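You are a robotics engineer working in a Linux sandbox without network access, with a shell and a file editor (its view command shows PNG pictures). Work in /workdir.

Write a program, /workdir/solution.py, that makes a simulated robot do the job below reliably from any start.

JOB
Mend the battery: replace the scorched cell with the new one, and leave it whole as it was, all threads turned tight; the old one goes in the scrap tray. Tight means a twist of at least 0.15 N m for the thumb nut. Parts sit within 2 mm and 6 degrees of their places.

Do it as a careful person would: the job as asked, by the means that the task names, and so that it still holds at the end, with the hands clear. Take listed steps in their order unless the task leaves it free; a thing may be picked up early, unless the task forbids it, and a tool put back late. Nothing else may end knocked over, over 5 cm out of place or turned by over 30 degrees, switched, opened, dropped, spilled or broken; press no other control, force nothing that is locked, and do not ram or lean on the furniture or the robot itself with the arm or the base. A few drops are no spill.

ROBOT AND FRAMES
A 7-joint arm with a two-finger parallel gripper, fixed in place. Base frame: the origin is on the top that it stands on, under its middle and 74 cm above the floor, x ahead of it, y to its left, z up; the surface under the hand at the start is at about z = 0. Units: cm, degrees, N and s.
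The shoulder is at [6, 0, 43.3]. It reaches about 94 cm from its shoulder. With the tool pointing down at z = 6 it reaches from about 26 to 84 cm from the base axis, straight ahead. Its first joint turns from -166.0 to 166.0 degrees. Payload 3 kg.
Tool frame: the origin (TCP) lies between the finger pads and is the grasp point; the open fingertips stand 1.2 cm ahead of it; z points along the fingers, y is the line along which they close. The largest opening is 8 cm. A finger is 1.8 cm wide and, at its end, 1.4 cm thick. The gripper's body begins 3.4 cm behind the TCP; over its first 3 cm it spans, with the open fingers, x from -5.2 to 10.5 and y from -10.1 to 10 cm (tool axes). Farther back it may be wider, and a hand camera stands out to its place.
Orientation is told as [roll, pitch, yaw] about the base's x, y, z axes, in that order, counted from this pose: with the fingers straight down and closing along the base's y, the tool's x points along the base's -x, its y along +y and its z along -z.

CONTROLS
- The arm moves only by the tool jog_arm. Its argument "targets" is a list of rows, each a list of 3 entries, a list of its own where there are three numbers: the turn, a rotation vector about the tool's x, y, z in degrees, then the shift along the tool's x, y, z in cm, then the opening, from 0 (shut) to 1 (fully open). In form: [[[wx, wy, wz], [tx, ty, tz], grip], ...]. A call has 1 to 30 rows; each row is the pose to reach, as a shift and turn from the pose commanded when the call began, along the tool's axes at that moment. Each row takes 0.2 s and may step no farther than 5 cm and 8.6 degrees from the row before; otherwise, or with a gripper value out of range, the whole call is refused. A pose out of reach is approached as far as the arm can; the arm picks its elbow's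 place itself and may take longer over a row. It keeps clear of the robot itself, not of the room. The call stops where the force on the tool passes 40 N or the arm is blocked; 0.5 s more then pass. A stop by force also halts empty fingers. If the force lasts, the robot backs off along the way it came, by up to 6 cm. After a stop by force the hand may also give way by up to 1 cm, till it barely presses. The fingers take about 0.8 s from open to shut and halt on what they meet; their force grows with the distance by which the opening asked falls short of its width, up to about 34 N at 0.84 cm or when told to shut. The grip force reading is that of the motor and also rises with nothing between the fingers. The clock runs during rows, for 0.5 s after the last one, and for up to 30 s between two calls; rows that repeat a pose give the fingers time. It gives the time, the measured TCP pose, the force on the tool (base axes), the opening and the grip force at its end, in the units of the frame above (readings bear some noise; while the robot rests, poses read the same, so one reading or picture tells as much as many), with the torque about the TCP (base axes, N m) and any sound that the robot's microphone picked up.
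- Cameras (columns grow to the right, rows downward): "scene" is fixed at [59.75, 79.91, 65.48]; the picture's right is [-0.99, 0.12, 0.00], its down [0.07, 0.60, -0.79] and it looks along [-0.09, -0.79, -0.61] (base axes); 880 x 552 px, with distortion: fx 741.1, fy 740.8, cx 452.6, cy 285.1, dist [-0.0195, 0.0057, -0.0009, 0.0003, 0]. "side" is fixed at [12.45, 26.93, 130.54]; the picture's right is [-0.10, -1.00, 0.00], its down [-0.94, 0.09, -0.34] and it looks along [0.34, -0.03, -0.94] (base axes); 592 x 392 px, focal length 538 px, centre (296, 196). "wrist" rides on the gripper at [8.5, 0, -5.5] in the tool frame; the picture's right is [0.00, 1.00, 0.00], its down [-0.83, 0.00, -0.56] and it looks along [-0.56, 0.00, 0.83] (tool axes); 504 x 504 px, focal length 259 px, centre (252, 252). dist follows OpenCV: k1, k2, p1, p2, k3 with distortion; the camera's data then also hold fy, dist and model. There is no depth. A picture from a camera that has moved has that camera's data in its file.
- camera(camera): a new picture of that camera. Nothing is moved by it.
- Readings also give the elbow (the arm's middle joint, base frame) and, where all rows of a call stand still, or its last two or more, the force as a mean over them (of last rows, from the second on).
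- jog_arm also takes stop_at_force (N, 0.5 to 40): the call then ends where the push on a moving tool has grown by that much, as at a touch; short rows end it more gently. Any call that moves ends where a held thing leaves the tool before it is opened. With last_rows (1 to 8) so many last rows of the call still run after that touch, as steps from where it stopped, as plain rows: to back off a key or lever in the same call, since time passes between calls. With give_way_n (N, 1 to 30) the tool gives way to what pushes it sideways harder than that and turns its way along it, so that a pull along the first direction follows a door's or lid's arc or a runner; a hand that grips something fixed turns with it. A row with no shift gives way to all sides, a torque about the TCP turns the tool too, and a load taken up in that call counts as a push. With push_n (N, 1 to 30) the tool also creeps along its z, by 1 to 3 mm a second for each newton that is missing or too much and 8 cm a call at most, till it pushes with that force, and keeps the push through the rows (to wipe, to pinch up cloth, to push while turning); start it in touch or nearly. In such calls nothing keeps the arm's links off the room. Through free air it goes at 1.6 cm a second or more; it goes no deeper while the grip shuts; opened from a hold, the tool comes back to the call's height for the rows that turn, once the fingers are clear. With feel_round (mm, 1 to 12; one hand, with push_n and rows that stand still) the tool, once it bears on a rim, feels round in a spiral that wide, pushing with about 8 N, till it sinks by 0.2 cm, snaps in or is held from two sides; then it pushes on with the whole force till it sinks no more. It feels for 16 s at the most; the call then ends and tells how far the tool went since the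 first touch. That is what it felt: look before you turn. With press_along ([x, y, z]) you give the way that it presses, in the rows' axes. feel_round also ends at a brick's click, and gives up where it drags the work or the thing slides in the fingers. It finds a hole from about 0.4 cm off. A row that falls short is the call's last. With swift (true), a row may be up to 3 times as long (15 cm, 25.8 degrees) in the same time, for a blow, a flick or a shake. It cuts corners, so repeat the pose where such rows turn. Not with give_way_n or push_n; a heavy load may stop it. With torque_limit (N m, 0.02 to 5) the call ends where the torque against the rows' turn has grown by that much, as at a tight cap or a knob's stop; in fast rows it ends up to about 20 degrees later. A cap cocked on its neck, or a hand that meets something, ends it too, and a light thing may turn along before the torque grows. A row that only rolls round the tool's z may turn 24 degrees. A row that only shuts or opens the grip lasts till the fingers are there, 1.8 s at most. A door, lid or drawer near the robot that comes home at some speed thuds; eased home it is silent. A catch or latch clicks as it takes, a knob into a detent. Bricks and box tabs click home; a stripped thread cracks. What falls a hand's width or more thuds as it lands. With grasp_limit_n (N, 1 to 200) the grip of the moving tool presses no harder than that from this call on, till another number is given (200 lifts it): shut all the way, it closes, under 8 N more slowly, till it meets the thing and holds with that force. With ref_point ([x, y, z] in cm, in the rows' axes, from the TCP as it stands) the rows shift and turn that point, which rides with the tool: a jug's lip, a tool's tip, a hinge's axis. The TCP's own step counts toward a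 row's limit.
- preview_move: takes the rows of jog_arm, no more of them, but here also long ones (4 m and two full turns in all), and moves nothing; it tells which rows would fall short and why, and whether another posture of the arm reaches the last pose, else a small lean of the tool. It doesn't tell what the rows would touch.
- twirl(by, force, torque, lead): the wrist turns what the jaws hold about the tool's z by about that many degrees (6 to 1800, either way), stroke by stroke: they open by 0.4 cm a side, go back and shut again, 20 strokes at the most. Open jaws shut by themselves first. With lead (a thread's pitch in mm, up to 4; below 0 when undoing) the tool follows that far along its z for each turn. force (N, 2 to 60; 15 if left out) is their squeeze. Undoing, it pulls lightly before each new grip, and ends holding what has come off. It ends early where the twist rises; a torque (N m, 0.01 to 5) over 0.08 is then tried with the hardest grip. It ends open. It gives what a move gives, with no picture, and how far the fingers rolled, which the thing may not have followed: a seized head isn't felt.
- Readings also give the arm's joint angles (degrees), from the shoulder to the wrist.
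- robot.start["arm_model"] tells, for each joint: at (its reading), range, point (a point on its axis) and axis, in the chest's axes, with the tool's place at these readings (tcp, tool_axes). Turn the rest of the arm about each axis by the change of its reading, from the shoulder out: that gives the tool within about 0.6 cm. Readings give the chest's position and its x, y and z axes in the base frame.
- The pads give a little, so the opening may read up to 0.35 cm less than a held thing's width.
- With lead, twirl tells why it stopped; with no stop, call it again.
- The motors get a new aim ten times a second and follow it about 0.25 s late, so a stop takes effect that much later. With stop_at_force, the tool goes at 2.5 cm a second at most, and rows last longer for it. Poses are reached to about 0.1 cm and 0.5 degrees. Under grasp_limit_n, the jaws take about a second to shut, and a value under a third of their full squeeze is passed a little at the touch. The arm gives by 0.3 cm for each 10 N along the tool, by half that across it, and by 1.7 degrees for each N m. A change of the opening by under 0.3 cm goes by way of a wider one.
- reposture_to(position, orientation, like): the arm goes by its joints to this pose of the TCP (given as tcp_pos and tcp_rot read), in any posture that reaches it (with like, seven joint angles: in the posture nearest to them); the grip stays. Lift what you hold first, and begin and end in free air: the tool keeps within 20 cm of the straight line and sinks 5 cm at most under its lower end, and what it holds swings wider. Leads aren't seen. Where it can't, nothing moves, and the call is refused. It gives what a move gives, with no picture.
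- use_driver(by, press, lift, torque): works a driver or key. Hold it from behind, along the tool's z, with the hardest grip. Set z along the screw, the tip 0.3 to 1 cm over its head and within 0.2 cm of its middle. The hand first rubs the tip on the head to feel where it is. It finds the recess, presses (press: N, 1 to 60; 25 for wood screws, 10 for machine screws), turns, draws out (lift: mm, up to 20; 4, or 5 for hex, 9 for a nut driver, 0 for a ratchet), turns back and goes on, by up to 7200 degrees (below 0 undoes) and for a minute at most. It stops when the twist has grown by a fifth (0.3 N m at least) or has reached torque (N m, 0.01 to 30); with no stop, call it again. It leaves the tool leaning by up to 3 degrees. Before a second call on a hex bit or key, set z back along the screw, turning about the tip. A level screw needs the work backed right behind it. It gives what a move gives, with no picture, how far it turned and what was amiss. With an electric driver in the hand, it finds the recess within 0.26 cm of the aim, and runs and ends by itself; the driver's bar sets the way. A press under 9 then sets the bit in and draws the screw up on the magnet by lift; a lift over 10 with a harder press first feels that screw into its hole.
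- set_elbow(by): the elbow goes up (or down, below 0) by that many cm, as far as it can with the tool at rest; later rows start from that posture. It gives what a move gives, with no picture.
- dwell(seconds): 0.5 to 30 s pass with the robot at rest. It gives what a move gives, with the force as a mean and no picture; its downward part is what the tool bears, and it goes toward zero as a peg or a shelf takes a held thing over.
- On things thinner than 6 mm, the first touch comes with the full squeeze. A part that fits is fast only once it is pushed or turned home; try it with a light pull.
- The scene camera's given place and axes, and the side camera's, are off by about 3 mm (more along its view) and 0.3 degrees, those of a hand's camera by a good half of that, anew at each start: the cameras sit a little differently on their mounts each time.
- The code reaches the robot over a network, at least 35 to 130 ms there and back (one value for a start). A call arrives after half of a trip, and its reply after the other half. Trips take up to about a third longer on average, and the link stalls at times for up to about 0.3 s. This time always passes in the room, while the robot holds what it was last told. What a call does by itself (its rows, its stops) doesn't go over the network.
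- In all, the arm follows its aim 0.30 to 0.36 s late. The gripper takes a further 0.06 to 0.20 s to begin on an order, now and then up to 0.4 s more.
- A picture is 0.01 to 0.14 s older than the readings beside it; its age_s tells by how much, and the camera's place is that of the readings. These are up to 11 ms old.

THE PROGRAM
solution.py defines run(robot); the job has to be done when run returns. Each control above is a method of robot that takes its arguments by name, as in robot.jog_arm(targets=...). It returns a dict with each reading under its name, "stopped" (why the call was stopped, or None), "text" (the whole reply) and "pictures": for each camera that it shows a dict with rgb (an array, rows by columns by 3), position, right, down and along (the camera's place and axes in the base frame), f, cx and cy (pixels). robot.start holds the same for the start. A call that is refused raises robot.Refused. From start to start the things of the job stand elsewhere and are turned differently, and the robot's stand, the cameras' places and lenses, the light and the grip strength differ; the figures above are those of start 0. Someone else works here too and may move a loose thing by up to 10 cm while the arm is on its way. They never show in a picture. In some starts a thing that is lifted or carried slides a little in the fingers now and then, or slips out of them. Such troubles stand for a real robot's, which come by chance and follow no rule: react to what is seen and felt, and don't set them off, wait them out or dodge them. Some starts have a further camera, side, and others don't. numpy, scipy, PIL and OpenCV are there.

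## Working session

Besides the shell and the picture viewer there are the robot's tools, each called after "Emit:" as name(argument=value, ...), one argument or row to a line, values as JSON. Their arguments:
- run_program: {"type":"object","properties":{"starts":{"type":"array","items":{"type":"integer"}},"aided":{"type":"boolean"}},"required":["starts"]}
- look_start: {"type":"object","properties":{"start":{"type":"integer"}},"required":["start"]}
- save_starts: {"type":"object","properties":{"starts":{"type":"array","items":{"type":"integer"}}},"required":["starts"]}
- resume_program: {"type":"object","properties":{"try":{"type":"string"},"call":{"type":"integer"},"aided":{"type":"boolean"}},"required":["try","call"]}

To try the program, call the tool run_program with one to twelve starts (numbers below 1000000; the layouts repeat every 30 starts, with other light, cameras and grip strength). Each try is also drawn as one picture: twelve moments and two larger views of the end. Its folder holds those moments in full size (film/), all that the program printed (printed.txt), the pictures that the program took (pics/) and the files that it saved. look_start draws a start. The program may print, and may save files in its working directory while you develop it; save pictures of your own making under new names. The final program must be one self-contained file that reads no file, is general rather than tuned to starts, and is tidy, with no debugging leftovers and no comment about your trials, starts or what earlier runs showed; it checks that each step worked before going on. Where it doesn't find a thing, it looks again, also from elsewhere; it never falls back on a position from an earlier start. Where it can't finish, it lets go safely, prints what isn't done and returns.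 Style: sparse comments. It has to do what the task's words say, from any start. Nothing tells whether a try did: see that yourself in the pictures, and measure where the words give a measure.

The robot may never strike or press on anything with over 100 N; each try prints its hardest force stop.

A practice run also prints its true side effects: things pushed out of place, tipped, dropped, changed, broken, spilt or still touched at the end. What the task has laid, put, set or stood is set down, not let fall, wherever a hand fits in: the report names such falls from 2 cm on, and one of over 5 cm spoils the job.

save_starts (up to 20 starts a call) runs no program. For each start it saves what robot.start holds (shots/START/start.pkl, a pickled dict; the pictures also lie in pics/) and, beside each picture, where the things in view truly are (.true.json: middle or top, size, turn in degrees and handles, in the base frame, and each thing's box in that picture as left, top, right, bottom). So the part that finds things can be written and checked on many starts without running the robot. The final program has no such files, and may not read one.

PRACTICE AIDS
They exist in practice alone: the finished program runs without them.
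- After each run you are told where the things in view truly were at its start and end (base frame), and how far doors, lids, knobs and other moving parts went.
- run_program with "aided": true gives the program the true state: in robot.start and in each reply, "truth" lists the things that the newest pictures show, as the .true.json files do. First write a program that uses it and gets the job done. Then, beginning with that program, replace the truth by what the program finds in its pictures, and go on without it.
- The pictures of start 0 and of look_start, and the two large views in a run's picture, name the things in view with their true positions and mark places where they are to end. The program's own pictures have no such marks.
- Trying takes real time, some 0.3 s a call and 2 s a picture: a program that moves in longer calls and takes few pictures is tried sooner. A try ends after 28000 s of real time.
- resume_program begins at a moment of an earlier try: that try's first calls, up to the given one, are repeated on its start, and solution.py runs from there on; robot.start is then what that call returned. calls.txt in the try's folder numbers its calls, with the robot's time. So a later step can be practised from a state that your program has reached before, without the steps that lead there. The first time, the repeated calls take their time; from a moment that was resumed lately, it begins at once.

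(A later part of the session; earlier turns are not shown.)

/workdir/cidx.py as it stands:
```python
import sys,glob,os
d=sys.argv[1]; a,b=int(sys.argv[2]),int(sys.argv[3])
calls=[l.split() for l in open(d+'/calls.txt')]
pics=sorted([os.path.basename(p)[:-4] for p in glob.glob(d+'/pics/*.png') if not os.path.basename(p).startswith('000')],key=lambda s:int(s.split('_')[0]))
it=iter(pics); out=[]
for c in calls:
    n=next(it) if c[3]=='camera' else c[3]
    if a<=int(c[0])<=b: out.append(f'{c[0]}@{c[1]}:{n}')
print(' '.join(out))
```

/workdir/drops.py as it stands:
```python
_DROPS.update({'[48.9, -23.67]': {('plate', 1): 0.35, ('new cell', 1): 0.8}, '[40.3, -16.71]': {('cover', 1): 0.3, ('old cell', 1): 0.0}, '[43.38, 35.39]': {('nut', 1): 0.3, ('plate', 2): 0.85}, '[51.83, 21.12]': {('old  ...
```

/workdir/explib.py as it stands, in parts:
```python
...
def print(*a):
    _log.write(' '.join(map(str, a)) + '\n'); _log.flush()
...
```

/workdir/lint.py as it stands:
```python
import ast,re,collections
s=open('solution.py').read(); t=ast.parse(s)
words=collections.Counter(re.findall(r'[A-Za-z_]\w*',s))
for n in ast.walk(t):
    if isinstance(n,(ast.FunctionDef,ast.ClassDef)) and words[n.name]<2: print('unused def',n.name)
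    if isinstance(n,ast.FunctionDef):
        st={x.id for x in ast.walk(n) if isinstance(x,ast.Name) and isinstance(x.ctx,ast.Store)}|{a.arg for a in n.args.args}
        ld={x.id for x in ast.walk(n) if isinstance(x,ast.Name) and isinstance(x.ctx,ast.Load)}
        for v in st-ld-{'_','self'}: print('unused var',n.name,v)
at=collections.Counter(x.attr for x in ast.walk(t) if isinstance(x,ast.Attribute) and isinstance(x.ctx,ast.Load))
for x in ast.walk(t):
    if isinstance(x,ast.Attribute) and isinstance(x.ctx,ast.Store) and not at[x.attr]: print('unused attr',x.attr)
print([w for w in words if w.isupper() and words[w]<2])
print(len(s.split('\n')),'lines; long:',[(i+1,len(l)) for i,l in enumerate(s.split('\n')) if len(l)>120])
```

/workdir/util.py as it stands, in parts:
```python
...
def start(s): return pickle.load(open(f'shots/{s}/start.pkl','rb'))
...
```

View /workdir/runs/033_start31010/film.png

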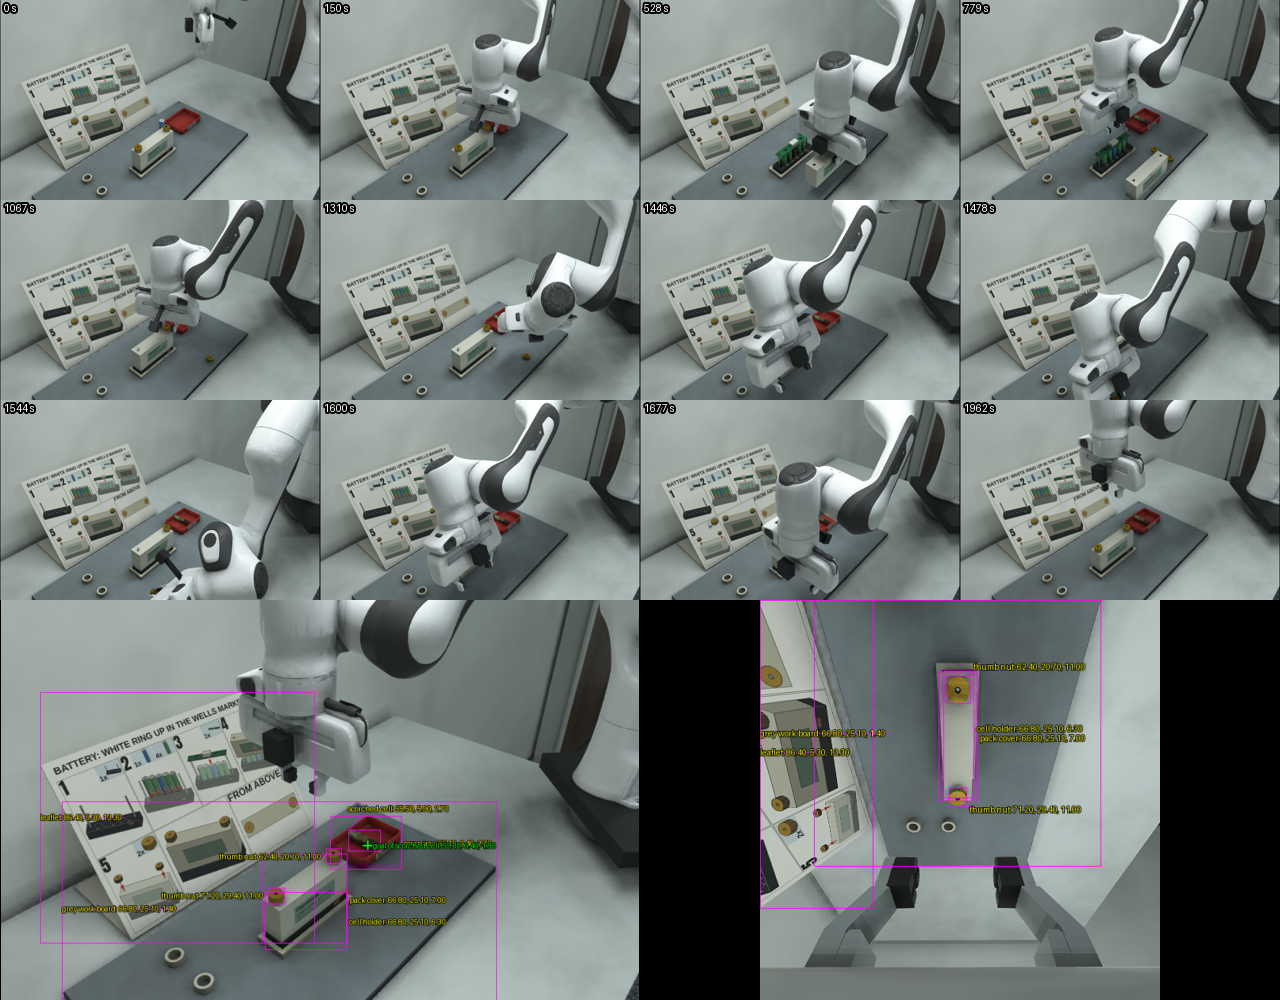

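```bash
cd /workdir && F='s/[0-9]*@[0-9.]*:jog_arm/j/g; s/@[0-9.]*//g; s/_wrist/w/g; s/[0-9]*:[0-9]*_scene/s/g; s/[0-9]*:[0-9]*_side/S/g; s/[0-9]*:set_elbow/e/g'; python3 cidx.py runs/033_start31010 452 770 | sed "$F" | sed 's/[0-9]*://g; s/j /j/g'; python3 cidx.py runs/033_start29016 91 175 | sed "$F"
```

```text
jjjj480w j482w jdwell jjjj489w s S jj494w j496w je j500w jje j505w s jj509w jjjjjjj517w j519w s jj523w s jj527w jjjjje je je 538w s S e jreposture_to jj546w j548w je j552w jj555w s jj559w jjjjjjj567w j569w s jjj574w s j577w s jj581w jjjjjj588w s S jj593w j595w j597w jj600w s jj604w jjjj609w j611w s jje j617w s jj621w jjjjjj628w s S jj633w j635w j637w jj640w s jj644w jjjj649w j651w s jje j657w s j660w 661w s je j666w s jj670w jjjjjj677w s S jj682w j684w j686w jj689w s jj693w jjjj698w j700w s jje j706w s j709w 710w s je j715w s jj719w jjjjjj726w s S jj731w j733w j735w je j739w s jj743w jjjj748w j750w s jje j756w s jj760w jjjjjjj768w s S jj773w j775w j777w jjj781w j783w j785w j787w s jj791w jjj
91:twirl 92:108w j 94:110w s j j 98:dwell j j j e j 104:120w s S j j 109:125w j 111:127w j 113:129w j j e j 118:134w s j j 122:138w j j j j j j 129:145w j 131:147w s j j 135:151w s j 138:154w s j j 142:158w j j j j j j 149:165w s S j j 154:170w j 156:172w j 158:174w j j 161:177w s j j 165:181w j j j j j j j 173:189w j 175:191w
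```

```bash
cd /workdir && cat > crop.py <<'E'
import sys,cv2,numpy as np,glob
ims=[]
for a in sys.argv[1:]:
    if '/' in a: d=a; continue
    im=cv2.imread(glob.glob(f'{d}/pics/{a}_*.png')[0])[170:470,102:402]; im=cv2.resize(im,(200,200),interpolation=cv2.INTER_AREA); cv2.putText(im,a,(3,16),0,0.55,(0,255,255),2); ims.append(im)
while len(ims)%8: ims.append(ims[0]*0)
cv2.imwrite('view/m.png',np.vstack([np.hstack(ims[i:i+8]) for i in range(0,len(ims),8)]))
E
python3 crop.py runs/033_start31010 482 494 519 527 546 569 581 593 611 621 633 651 670 682 700 719 731 750 760 773 791 runs/033_start29016 110 125 138 145 147 151 154 158 170 181 191
```

```text
(no output)
```

View /workdir/view/m.png

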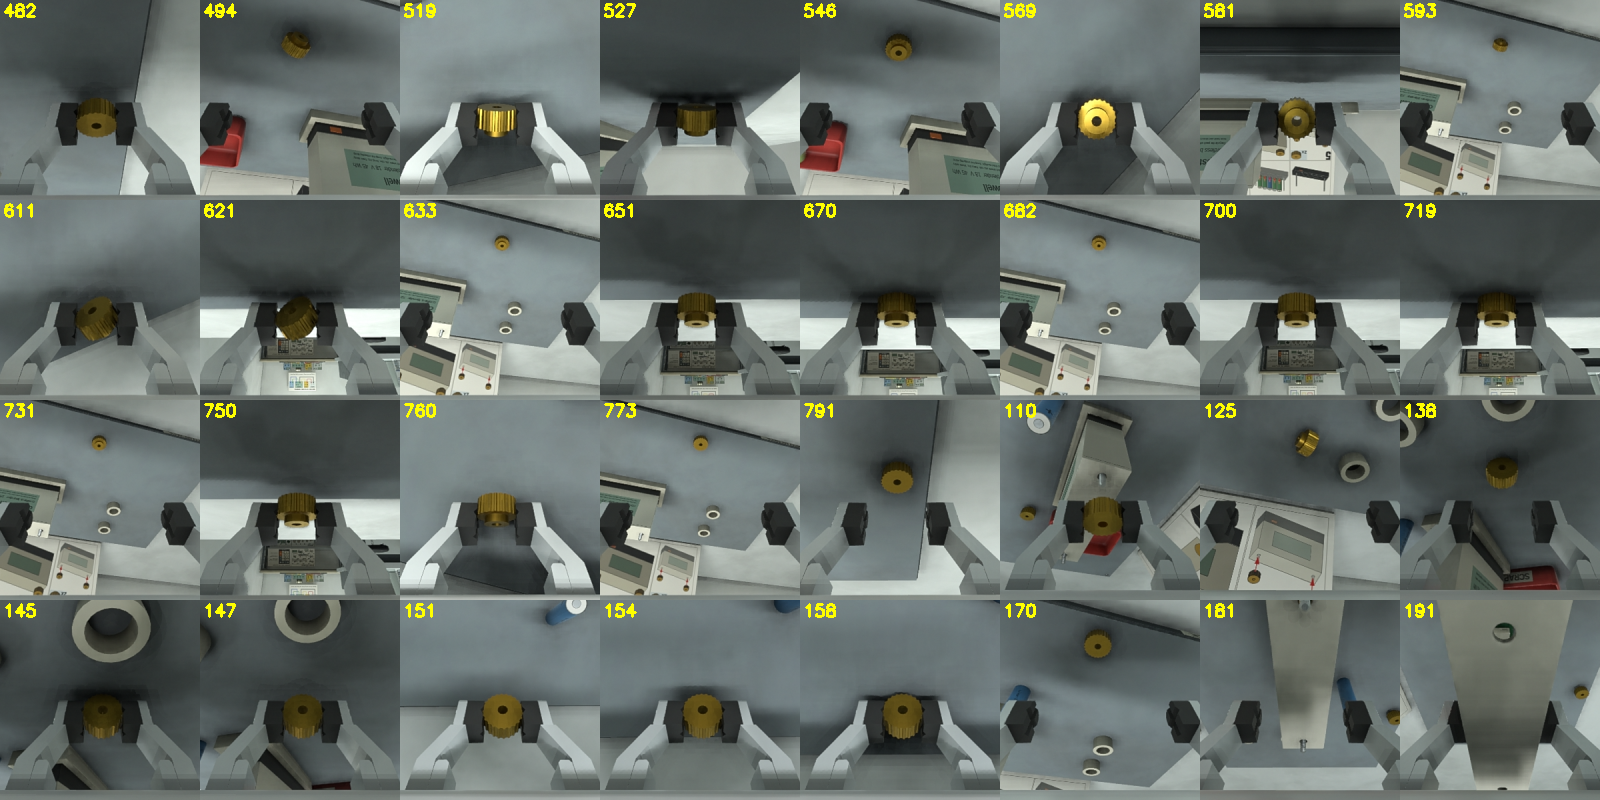

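```bash
cd /workdir && cmp solution.py final_033.py && cp -r src src_v7 && cat > solution.py <<'E'
def run(robot):
    print(" | ".join(l[:200] for l in robot.start["text"].split("\n") if not l.startswith(("chest", "elbow", "joint"))))
    print([l for l in robot.jog_arm(targets=[[[0, 0, 0], [0, 0, -0.1], 0]])["text"].split("\n") if "stop" in l])
E
sed -n '122,130p;139,147p' runs/033_start29016/calls.txt | tr '\n' ';'; grep -h -o "stops so[^\\\\]*" runs/0*/replies.txt | sort | uniq -c | head -3
```

```text
122 518.3 s camera;123 519.9 s jog_arm;124 521.7 s jog_arm;125 523.2 s jog_arm;126 524.3 s jog_arm;127 525.4 s jog_arm;128 526.6 s jog_arm;129 526.7 s camera;130 528.0 s jog_arm;139 538.1 s camera;140 539.9 s jog_arm;141 542.0 s jog_arm;142 542.0 s camera;143 543.5 s jog_arm;144 545.4 s jog_arm;145 547.2 s jog_arm;146 548.9 s jog_arm;147 551.0 s jog_arm;      1 stops so far": "1, the hardest at 40 N", "stopped in row 5": "the force on the tool passed its limit at 40 N (the readings are from after the stop); the commanded pose is now the measured one", "truth": [{"name": "battery cell", "centre": [62.7, 21.1, 5.1], "size": [1.8, 1.8, 6.5], "yaw": -135.0, "tilt": 0, "foot_top_z": [1.8, 8.3]}, {"name": "battery cell", "centre": [61.2, 19.5, 5.1], "size": [1.8, 1.8, 6.5], "yaw": -135.0, "tilt": 180, "foot_top_z": [1.8, 8.3]}, {"name": "new cell", "centre": [80.5, 28.1, 4.7], "size": [1.8, 1.8, 6.5], "yaw": -144.0, "tilt": 0, "foot_top_z": [1.4, 7.9]}, {"name": "battery cell", "centre": [58.2, 16.5, 5.1], "size": [1.8, 1.8, 6.5], "yaw": -135.0, "tilt": 180, "foot_top_z": [1.8, 8.3]}, {"name": "battery cell", "centre": [56.7, 14.9, 5.1], "size": [1.8, 1.8, 6.5], "yaw": -135.0, "tilt": 0, "foot_top_z": [1.8, 8.3]}, {"name": "contact plate", "centre": [47.1, 13.8, 2.1], "size":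 [13.6, 2.4, 1.3], "yaw": -45.0, "tilt": 0, "foot_top_z": [1.4, 2.7]}, {"name": "pack cover", "centre": [58.4, 33.6, 4.6], "size": [14.8, 3.8, 6.5], "yaw": -135.0, "tilt": 0, "foot_top_z": [1.4, 7.9]}, {"name": "thumb nut", "centre": [64.0, 30.8, 2.1], "size": [2.3, 2.3, 1.4], "yaw": 131.0, "tilt": 0, "foot_top_z": [1.4, 2.8]}, {"name": "thumb nut", "centre": [51.4, 20.7, 2.1], "size": [2.3, 2.3, 1.4], "yaw": 63.0, "tilt": 0, "foot_top_z": [1.4, 2.8]}, {"name": "scorched cell", "centre": [63.1, 10.8, 2.3], "size": [1.8, 1.8, 6.5], "yaw": 37.0, "tilt": 90, "foot_top_z": [1.2, 3.4]}, {"name": "pack scrap", "top": [48.1, -0.7, 1.8], "size": [11.4, 7.9], "yaw": -135.0}], "pics": {}}]
      1 stops so far": "1, the hardest at 42 N", "stopped in row 4": "the force on the tool passed its limit at 42 N (the readings are from after the stop); the commanded pose is now the measured one", "truth": [{"name": "battery cell", "centre": [69.8, 28.1, 5.1], "size": [1.8, 1.8, 6.5], "yaw": -135.0, "tilt": 0, "foot_top_z": [1.8, 8.3]}, {"name": "battery cell", "centre": [68.3, 26.6, 5.1], "size": [1.8, 1.8, 6.5], "yaw": -135.0, "tilt": 180, "foot_top_z": [1.8, 8.3]}, {"name": "new cell", "centre": [75.6, 35.4, 4.7], "size": [1.8, 1.8, 6.5], "yaw": -71.0, "tilt": 0, "foot_top_z": [1.4, 7.9]}, {"name": "battery cell", "centre": [65.2, 23.6, 5.1], "size": [1.8, 1.8, 6.5], "yaw": -135.0, "tilt": 180, "foot_top_z": [1.8, 8.3]}, {"name": "battery cell", "centre": [63.7, 22.1, 5.1], "size": [1.8, 1.8, 6.5], "yaw": -136.0, "tilt": 0, "foot_top_z": [1.8, 8.3]}, {"name": "contact plate", "centre": [66.8, 25.0, 9.0], "size": [13.6, 2.4, 1.3], "yaw": -135.0, "tilt": 0, "foot_top_z": [8.3, 9.6]}, {"name": "pack cover", "centre": [57.5, 27.2, 9.3], "size": [14.8, 3.8, 6.5], "yaw": -144.0, "tilt": 97, "foot_top_z":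 [1.4, 17.3]}, {"name": "thumb nut", "centre": [71.8, 17.3, 2.1], "size": [2.3, 2.3, 1.4], "yaw": 130.0, "tilt": 0, "foot_top_z": [1.4, 2.8]}, {"name": "thumb nut", "centre": [54.0, 20.9, 2.1], "size": [2.3, 2.3, 1.4], "yaw": 128.0, "tilt": 0, "foot_top_z": [1.4, 2.8]}, {"name": "scorched cell", "centre": [66.8, 25.1, 5.1], "size": [1.8, 1.8, 6.5], "yaw": -135.0, "tilt": 0, "foot_top_z": [1.8, 8.3]}, {"name": "cell holder", "centre": [66.8, 25.1, 6.3], "size": [14.8, 3.8, 9.8], "yaw": -135.0, "tilt": 0, "foot_top_z": [1.4, 11.2]}, {"name": "grey work board", "centre": [66.8, 25.1, 1.4], "size": [66.0, 33.0, 2.8], "yaw": -135.0, "tilt": 0, "foot_top_z": [0.0, 2.8]}, {"name": "scrap tray", "centre": [55.1, 6.4, 2.7], "size": [12.0, 8.5, 2.6], "yaw": -135.0, "tilt": 0, "foot_top_z": [1.4, 4.0]}, {"name": "leaflet", "centre": [86.6, 5.3, 13.3], "size": [42.0, 19.3, 26.5], "yaw": -135.0, "tilt": 0, "foot_top_z": [0.0, 26.5]}], "pics": {}}]
      1 stops so far": "1, the hardest at 42 N", "stopped in row 6": "the held thing left the tool; the commanded pose is now the measured one", "truth": [{"name": "battery cell", "centre": [69.8, 28.1, 5.1], "size": [1.8, 1.8, 6.5], "yaw": -136.0, "tilt": 0, "foot_top_z": [1.8, 8.3]}, {"name": "battery cell", "centre": [68.3, 26.6, 5.1], "size": [1.8, 1.8, 6.5], "yaw": -136.0, "tilt": 180, "foot_top_z": [1.8, 8.3]}, {"name": "new cell", "centre": [75.7, 35.4, 4.7], "size": [1.8, 1.8, 6.5], "yaw": -71.0, "tilt": 0, "foot_top_z": [1.4, 7.9]}, {"name": "battery cell", "centre": [65.2, 23.5, 5.1], "size": [1.8, 1.8, 6.5], "yaw": -136.0, "tilt": 180, "foot_top_z": [1.8, 8.3]}, {"name": "battery cell", "centre": [63.7, 22.1, 5.1], "size": [1.8, 1.8, 6.5], "yaw": -137.0, "tilt": 0, "foot_top_z": [1.8, 8.3]}, {"name": "contact plate", "centre": [66.7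, 25.1, 9.0], "size": [13.6, 2.4, 1.3], "yaw": -135.0, "tilt": 0, "foot_top_z": [8.3, 9.6]}, {"name": "pack cover", "centre": [58.3, 28.4, 8.8], "size": [14.8, 3.8, 6.5], "yaw": 97.0, "tilt": 90, "foot_top_z": [1.4, 16.2]}, {"name": "thumb nut", "centre": [71.8, 17.3, 2.1], "size": [2.3, 2.3, 1.4], "yaw": 130.0, "tilt": 0, "foot_top_z": [1.4, 2.8]}, {"name": "thumb nut", "centre": [54.0, 20.9, 2.1], "size": [2.3, 2.3, 1.4], "yaw": 128.0, "tilt": 0, "foot_top_z": [1.4, 2.8]}, {"name": "scorched cell", "centre": [66.7, 25.1, 5.1], "size": [1.8, 1.8, 6.5], "yaw": -136.0, "tilt": 0, "foot_top_z": [1.8, 8.3]}, {"name": "cell holder", "centre": [66.7, 25.1, 6.3], "size": [14.8, 3.8, 9.8], "yaw": -135.0, "tilt": 0, "foot_top_z": [1.4, 11.2]}, {"name": "grey work board", "centre": [66.8, 25.1, 1.4], "size": [66.0, 33.0, 2.8], "yaw": -135.0, "tilt": 0, "foot_top_z": [0.0, 2.8]}, {"name": "leaflet", "centre": [86.6, 5.3, 13.3], "size": [42.0, 19.3, 26.5], "yaw": -135.0, "tilt": 0, "foot_top_z": [0.0, 26.5]}, {"name": "scrap tray", "centre": [55.1, 6.4, 2.7], "size": [12.0, 8.5, 2.6], "yaw": -135.0, "tilt": 0, "foot_top_z": [1.4, 4.0]}], "pics": {}}]
```

Emit:
resume_program(
  try="033_start29016",
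  call=128,
)

```text
start 29016: the program ran to its end; ended at 528 s after 1 calls; force stops 0; side effects: pack nut0 is still touched; picture: runs/034_start29016/film.png
truly, at the start (base frame, cm): new cell middle [61.1, 34.4, 4.7], turned -6.0 degrees; pack cover middle [59.8, 25.1, 7.0], turned -135.0 degrees; thumb nut middle [64.1, 29.5, 11.0], turned -135.0 degrees; thumb nut middle [55.4, 20.7, 11.0], turned -135.0 degrees; pack scrap top [52.5, 12.7, 1.8], turned 138.0 degrees; cell holder middle [59.8, 25.1, 6.3], turned -135.0 degrees; scrap tray middle [52.5, 12.7, 2.7], turned 138.0 degrees; grey work board middle [59.8, 25.1, 1.4], turned -135.0 degrees
truly, at the end (base frame, cm): new cell middle [61.1, 34.4, 4.7], turned -5.0 degrees; pack cover middle [59.6, 25.1, 7.0], turned -135.0 degrees; thumb nut middle [74.3, 29.4, 2.6], turned 119.0 degrees; thumb nut middle [47.0, 20.9, 2.1], turned -59.0 degrees; pack scrap top [52.5, 12.7, 1.8], turned 138.0 degrees; cell holder middle [59.7, 25.1, 6.3], turned -135.0 degrees; grey work board middle [59.7, 25.1, 1.4], turned -135.0 degrees; leaflet middle [79.5, 5.3, 13.3], turned -135.0 degrees; scrap tray middle [52.5, 12.7, 2.7], turned 138.0 degrees
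time: 526.6 | tcp_pos: [74.41, 29.58, 3.15] | tcp_rot: [0.1, -4.9, -150.8] | contact_force: [0.3, 0.4, 0.9] | mean force: [0.57, 0.31, 0.65] | wrist_torque: [0.02, -0.02, 0.0] | opening: 2.13 | gripper_force: 42.9
[]
```

```bash
cd /workdir && cp final_033.py solution.py && wc -l solution.py && python3 lint.py; ls; ls runs 2>/dev/null | tail -20
```

```text
1900 solution.py
['INTER_LINEAR', 'BORDER_REPLICATE', 'MORPH_OPEN', 'CC_STAT_AREA', 'TCP']
1901 lines; long: []
cases
cidx.py
col.py
crop.py
dev.py
drops.py
ed.py
ev.sh
explib.py
final_028.py
final_031.py
final_033.py
held.py
hv.py
jn.py
lg.sh
lint.py
mk.sh
mkdrops.py
mkres.py
mont.py
mv.py
o0.txt
o1.txt
p1.py
p2.py
p3.py
p4.py
p5.py
p6.py
p7.py
p8.py
pics
replay.py
runs
shots
snap.py
snaps
solution.py
src
src_v1
src_v2
src_v3
src_v4
src_v5
src_v6
src_v7
start0
t1.py
t10.py
t11.py
t12.py
t13.py
t14.py
t15.py
t16.py
t17.py
t18.py
t2.py
t3.py
t4.py
t5.py
t6.py
t7.py
t8.py
t9.py
util.py
view
031_start5122
031_start6008
031_start7071
031_start8126
031_start9033
032_start10215
032_start315
033_start20025
033_start21010
033_start22012
033_start23006
033_start24011
033_start25002
033_start26024
033_start27013
033_start28019
033_start29016
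033_start30016
033_start31010
034_start29016
```

```bash
cd /workdir && cat mk.sh && ls runs/033_start29016 && cat runs/033_start29016/printed.txt | head -40; sed -n 1,175p runs/033_start29016/calls.txt | cut -c1-220
```

```text
cd /workdir; cat src/[a-y]_*.py > solution.py; if [ "$1" != final ]; then cat src/z_dev.py >> solution.py; fi; if [ "$1" = drops ]; then cat drops.py >> solution.py; fi; python3 -c "import ast;ast.parse(open('/workdir/solution.py').read())"
calls.txt
film
film.png
pics
printed.txt
solution.py
The battery is mended.
1 0.1 s camera
2 0.1 s camera
3 1.0 s jog_arm
4 2.7 s jog_arm
5 2.7 s camera
6 2.8 s camera
7 2.9 s camera
8 5.4 s jog_arm
9 5.4 s camera
10 5.5 s camera
11 7.2 s jog_arm
12 9.4 s jog_arm
13 9.5 s camera
14 13.2 s jog_arm
15 14.7 s jog_arm
16 14.8 s camera
17 16.9 s jog_arm
18 18.2 s set_elbow
19 19.6 s jog_arm
20 19.7 s camera
21 24.6 s jog_arm
22 26.3 s jog_arm
23 26.3 s camera
24 27.8 s jog_arm
25 29.9 s jog_arm
26 29.9 s camera
27 31.5 s jog_arm
28 34.5 s jog_arm
29 34.6 s camera
30 39.5 s jog_arm
31 40.6 s jog_arm
32 42.1 s jog_arm
33 42.1 s camera
34 44.0 s jog_arm
35 45.7 s jog_arm
36 45.7 s camera
37 49.1 s jog_arm
38 51.7 s jog_arm
39 51.8 s camera
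40 51.8 s camera
41 51.9 s camera
42 56.1 s jog_arm
43 58.2 s jog_arm
44 58.2 s camera
45 58.3 s camera
46 59.6 s jog_arm
47 61.1 s jog_arm
48 61.4 s camera
49 63.0 s jog_arm
50 64.8 s jog_arm
51 66.3 s jog_arm
52 67.4 s jog_arm
53 68.4 s jog_arm
54 138.0 s twirl
55 200.7 s twirl
56 247.3 s twirl
57 247.3 s camera
58 248.8 s jog_arm
59 248.9 s camera
60 249.3 s camera
61 251.7 s jog_arm
62 256.7 s jog_arm
63 258.8 s jog_arm
64 260.3 s jog_arm
65 260.3 s camera
66 260.8 s camera
67 262.9 s jog_arm
68 263.0 s camera
69 263.4 s camera
70 265.2 s jog_arm
71 266.8 s jog_arm
72 266.8 s camera
73 268.9 s jog_arm
74 270.8 s jog_arm
75 272.7 s jog_arm
76 274.5 s jog_arm
77 278.2 s jog_arm
78 278.2 s camera
79 278.3 s camera
80 279.9 s jog_arm
81 281.3 s jog_arm
82 281.4 s camera
83 282.9 s jog_arm
84 284.8 s jog_arm
85 286.3 s jog_arm
86 287.4 s jog_arm
87 288.4 s jog_arm
88 289.5 s jog_arm
89 359.5 s twirl
90 422.5 s twirl
91 469.1 s twirl
92 469.1 s camera
93 470.6 s jog_arm
94 470.7 s camera
95 471.1 s camera
96 473.9 s jog_arm
97 476.6 s jog_arm
98 480.1 s dwell
99 482.0 s jog_arm
100 483.7 s jog_arm
101 485.6 s jog_arm
102 486.7 s set_elbow
103 490.4 s jog_arm
104 490.4 s camera
105 490.5 s camera
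106 490.6 s camera
107 494.1 s jog_arm
108 496.4 s jog_arm
109 496.4 s camera
110 500.1 s jog_arm
111 500.2 s camera
112 503.9 s jog_arm
113 503.9 s camera
114 509.2 s jog_arm
115 512.3 s jog_arm
116 513.6 s set_elbow
117 515.1 s jog_arm
118 515.2 s camera
119 515.2 s camera
120 516.6 s jog_arm
121 518.2 s jog_arm
122 518.3 s camera
123 519.9 s jog_arm
124 521.7 s jog_arm
125 523.2 s jog_arm
126 524.3 s jog_arm
127 525.4 s jog_arm
128 526.6 s jog_arm
129 526.7 s camera
130 528.0 s jog_arm
131 528.0 s camera
132 528.4 s camera
133 531.2 s jog_arm
134 535.3 s jog_arm
135 535.3 s camera
136 535.7 s camera
137 537.7 s jog_arm
138 537.7 s camera
139 538.1 s camera
140 539.9 s jog_arm
141 542.0 s jog_arm
142 542.0 s camera
143 543.5 s jog_arm
144 545.4 s jog_arm
145 547.2 s jog_arm
146 548.9 s jog_arm
147 551.0 s jog_arm
148 555.5 s jog_arm
149 555.5 s camera
150 555.6 s camera
151 555.6 s camera
152 559.1 s jog_arm
153 561.4 s jog_arm
154 561.4 s camera
155 565.1 s jog_arm
156 565.2 s camera
157 568.9 s jog_arm
158 568.9 s camera
159 574.2 s jog_arm
160 578.3 s jog_arm
161 578.3 s camera
162 578.4 s camera
163 579.8 s jog_arm
164 581.2 s jog_arm
165 581.3 s camera
166 582.9 s jog_arm
167 584.8 s jog_arm
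168 586.2 s jog_arm
169 587.3 s jog_arm
170 588.4 s jog_arm
171 589.5 s jog_arm
172 591.1 s jog_arm
173 591.2 s camera
174 595.5 s jog_arm
175 595.6 s camera
```

```bash
cd /workdir && cmp solution.py final_033.py && echo same; grep -n "open(\|pickle\|imwrite\|truth" solution.py; grep -n "#" solution.py | head -40; python3 -c "import ast;ast.parse(open('solution.py').read());print('ok')"
```

```text
same
16:# ---------------------------------------------------------------- geometry
75:# ---------------------------------------------------------------- shapes
198:# ---------------------------------------------------------------- vision
200:# Tests on log(red / green), log(blue / green) and log brightness, all relative to white.
553:# ---------------------------------------------------------------- arm
736:            # With the wrist bent backward, raising the elbow would flip the wrist over.
767:# ---------------------------------------------------------------- what is where
772:# The ways in which a part can rest, as its own direction that then points up.
873:    # -- clearance
931:    # -- the first look
975:        # The leaflet leans back from the board's long edge and faces the scene camera.
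1021:    # -- keeping track
1148:# ---------------------------------------------------------------- picking and placing
1154:# Where to grip a part, in its own frame. `depth` is how far that point lies ahead of the TCP, and
1155:# `toe` how far the fingertips must stay above the part's lowest point.
1170:# Near the board the hand cannot lean far; set down so far short of upright, a part tips the rest of the way.
1214:    # -- planning
1263:            # The nuts go behind the pack and the cover to one side, which leaves the front to the plate.
1337:    # -- picking
1406:        # One view judges a small round part's distance poorly, so for these only changes of the view count.
1446:    # -- placing
1570:# ---------------------------------------------------------------- the job
1573:# Heights above its seat at which a part first comes between others, meets its studs or well, and counts as
1574:# having gone in; how far aside it may be when it meets them, and the height of that mouth in its own frame.
1619:        # Against the black holder, the charred cell shows by its edges alone.
1634:    # -- taking apart
1740:    # -- putting together
1836:            # A nut that goes tight while it is still high is cocked: start it anew.
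1848:    # -- the whole
1890:                # With the old cell out of its well, the pack can still be put together.
ok
```

```bash
cd /workdir && sed -n 553,766p solution.py
```

```text
# ---------------------------------------------------------------- arm

DOWN = pose(turn=180 * Y)
SHOULDER = np.array([6.0, 0.0, 43.3])
FULL_OPENING = 8.0
YAW_RANGE = 150


class Failure(Exception):
    """The job cannot go on."""


class Setback(Exception):
    """A step did not work and may be tried again."""


def tool_pose(at, yaw, lean=(0, 0, 0)):
    return pose(at, lean) @ pose(turn=yaw * Z) @ DOWN


def backed(tool, by):
    """The tool pose drawn back upward, along the faces of its pads."""
    way = Z - tool[2, 1] * tool[:3, 1]
    return moved(tool, by * way / norm(way))


def middle_yaw(at):
    return bearing(at - SHOULDER) + 45


def yaw_and_lean(tool):
    lean = swing(-Z, tool[:3, 2])
    yaw, middle = bearing(-(pose(turn=-lean) @ tool)[:3, 0]), middle_yaw(tool[:3, 3])
    return middle + (yaw - middle + 180) % 360 - 180, lean


def polar(tool):
    """Radius, heading and height about the shoulder, then yaw and lean."""
    out = tool[:3, 3] - SHOULDER
    return np.hstack([norm(out[:2]), bearing(out), out[2], *yaw_and_lean(tool)])


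def blend(a, b, shares):
    """Tool poses between two others: round the robot, and turning the way that the last joint allows."""
    a, b = polar(a), polar(b)
    return [tool_pose(apply(pose(SHOULDER, v[1] * Z), (v[0], 0, v[2])), v[3], v[4:])
            for v in a + np.outer(shares, b - a)]


def span_between(a, b):
    a, b = polar(a), polar(b)
    d = b - a
    return norm((d[0], np.radians(d[1]) * max(a[0], b[0]), d[2])), abs(d[3]) + norm(d[4:])


def wrist_reach(tool):
    axis = tool[:3, 2]
    flange = tool[:3, 3] - 20.7 * axis - SHOULDER
    return np.hypot(norm(np.cross(flange, axis)) - 8.8, flange @ axis)


def within_reach(at, near=34.0, far=76.0):
    out = (at - SHOULDER) * (1, 1, 0)
    return at + out * (np.clip(norm(out), near, far) / norm(out) - 1)


class Arm:
    def __init__(self, robot):
        self.robot, self.state = robot, robot.start
        self.model = {key: np.array(value, float) for key, value in robot.start["arm_model"].items()}
        self.chest = pose(robot.start["chest position"])
        self.aim = self.tool
        self.grip = min(1.0, self.opening / FULL_OPENING)
        self.held_width = None

    @property
    def tool(self):
        out = pose(self.state["tcp_pos"])
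        out[:3, :3] = Rotation.from_euler("xyz", self.state["tcp_rot"], degrees=True).as_matrix()
        return out @ DOWN

    @property
    def opening(self):
        return self.state["opening"]

    @property
    def joints(self):
        return np.array(self.state["joint angles"])

    def chain(self, joints):
        t, points, axes = self.chest, [], []
        for point, axis, turn in zip(self.model["point"], self.model["axis"], joints - self.model["at"]):
            points.append(apply(t, point))
            axes.append(t[:3, :3] @ axis)
            t = t @ pose(point, axis * turn) @ pose(-point)
        tool = pose(self.model["tcp"])
        tool[:3, :3] = self.model["tool_axes"].T
        return np.array(points), np.array(axes), t @ tool

    def posture(self, tool):
        """Joint angles for a tool pose with the elbow up, or None."""
        if not 21.3 < wrist_reach(tool) < 70.8:
            return None
        heading = bearing(tool[:3, 3] - SHOULDER)
        joints = np.array([heading, 25, 0, 120, 0, 35, heading - yaw_and_lean(tool)[0]])
        low, high = (self.model["range"] + (3, -3)).T
        ease = np.array([1, 1, 0.1, 1, 0.5, 1, 1])
        for _ in range(40):
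            points, axes, now = self.chain(joints)
            miss = np.r_[tool[:3, 3] - now[:3, 3], 30 * np.radians(turn_of(tool @ inverse(now)))]
            if norm(miss) < 0.1:
                return joints
            slopes = np.hstack([np.cross(axes, now[:3, 3] - points), 30 * axes]).T
            step = np.degrees(ease * (slopes.T @ np.linalg.solve(slopes * ease @ slopes.T + np.eye(6), miss)))
            joints = np.clip(joints + step * min(1, 20 / abs(step).max()), low, high)
        return None

    def links(self, joints, slack=0.0):
        """The arm's links as rods, from the wrist back."""
        points, axes, tool = self.chain(joints)
        shoulder, elbow, wrist, flange = points[[1, 3, 5, 6]]
        hinge, fore, side = axes[3:6]
        spans = [(flange - 17 * tool[:3, 2], flange, 5.5), (wrist - 5 * side, wrist + 13 * side, 5.5),
                 (wrist - 22 * fore + 7 * side, wrist + 9 * side, 4.5), (wrist - 42 * fore, wrist - 18 * fore, 7),
                 (elbow - 12 * hinge, elbow + 12 * hinge, 7), (shoulder, elbow, 12),
                 (shoulder * (1, 1, 0), shoulder + 6 * Z, 11)]
        return [Thing("arm", pose((a + b) / 2, swing(Z, b - a)), [rod(0 * Z, radius + slack, norm(b - a) / 2 + slack)])
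                for a, b, radius in spans]

    def call(self, control, **arguments):
        try:
            self.state = getattr(self.robot, control)(**arguments)
        except self.robot.Refused as why:
            self.aim = self.tool
            raise Setback(f"the robot refused a move: {why}") from why
        stopped = self.state["stopped"] or ""
        if control in ("twirl", "reposture_to") or stopped or "out of reach" in self.state["text"]:
            self.aim = self.tool
        if self.held_width and (self.opening < self.held_width - 0.6 or "left the tool" in stopped):
            self.held_width = None
            raise Setback("it slipped out of the fingers")
        return stopped

    def follow(self, path, **options):
        """Runs through the poses; says whether it got to the last one."""
        for first in range(0, len(path), 21):
            part = path[first:first + 21]
            steps = [inverse(self.aim) @ t for t in part]
            rows = [[turn_of(t).tolist(), t[:3, 3].tolist(), self.grip] for t in steps]
            self.aim = part[-1]
            self.call("jog_arm", targets=rows, **options)
            if self.aim is not part[-1]:
                return False
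        return True

    def move(self, tool):
        far, turn = span_between(self.aim, tool)
        rows = int(max(far / (2.5 if self.held_width else 4), turn / 8)) + 1
        shares = [0.25 / rows] + [(i + 0.85) / rows for i in range(rows)] + [1, 1]
        if not self.follow(blend(self.aim, tool, shares)):
            far, turn = span_between(self.tool, tool)
            if self.state["stopped"] or far > 0.4 or turn > 2:
                raise Setback("the arm did not get to its place")

    def creep(self, tool, force, step=0.5):
        """Moves slowly till it feels a touch; says whether it went all the way without one."""
        far, turn = span_between(self.aim, tool)
        rows = int(max(far / step, turn / 4)) + 1
        return self.follow(blend(self.aim, tool, np.arange(1, rows + 1) / rows), stop_at_force=force)

    def settle(self, tool, point=(0, 0, 0)):
        """Moves to a pose and trims it till the point, given in the tool's axes, is where it should be."""
        self.move(tool)
        for _ in range(3):
            shift, turn = apply(tool, point) - apply(self.tool, point), turn_of(tool @ inverse(self.tool))
            if norm(shift[:2]) < 0.06 and abs(shift[2]) < 0.12 and abs(turn).max() < 0.55:
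                return
            self.aim = moved(self.aim, -0.45 * shift, -0.3 * turn)
            self.follow([tool, tool])

    def raise_elbow(self):
        if abs(self.joints[2]) > 28:
            usual = self.posture(self.aim)
            # With the wrist bent backward, raising the elbow would flip the wrist over.
            if usual is not None and usual[5] > 3:
                self.call("set_elbow", by=30)

    def untwist(self):
        """Rolls the hand back from the last joint's stops; takes the usual posture again if the arm has wound up."""
        self.raise_elbow()
        off = self.joints[6] - self.model["range"][6].mean()
        at, (yaw, lean) = self.aim[:3, 3], yaw_and_lean(self.aim)
        if abs(self.joints[2]) > 85 or norm(lean) < 15 and abs(self.joints[4]) > 100:
            self.follow(blend(self.aim, at_height(self.aim, 42), np.linspace(0.1, 1, 14)))
            at = within_reach(at_height(self.aim, 42)[:3, 3], 42, 50)
            self.call("reposture_to", position=at.tolist(), orientation=[0, 0, middle_yaw(at)],
                      like=self.posture(tool_pose(at, middle_yaw(at))).tolist())
        elif norm(lean) < 15 and abs(off) > 90 and (middle_yaw(at) - yaw) * np.sign(off) % 360 > YAW_RANGE + 15:
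            self.follow([self.aim @ pose(turn=-np.sign(off) * 15 * i * Z) for i in range(1, 8)])

    def jaws(self, opening, **options):
        self.grip, self.held_width = min(1.0, opening / FULL_OPENING), None
        self.follow([self.aim], **options)

    def picture(self, camera):
        return self.wrap(camera, self.robot.camera(camera=camera))

    def wrap(self, camera, reply):
        hand = hand_shape(self.opening)
        if camera == "wrist":
            return Picture(reply["pictures"][camera], [Thing("hand", self.tool, hand[:7])])
        return Picture(reply["pictures"][camera], [Thing("hand", self.tool, hand)] + self.links(self.joints, 2.0))
```

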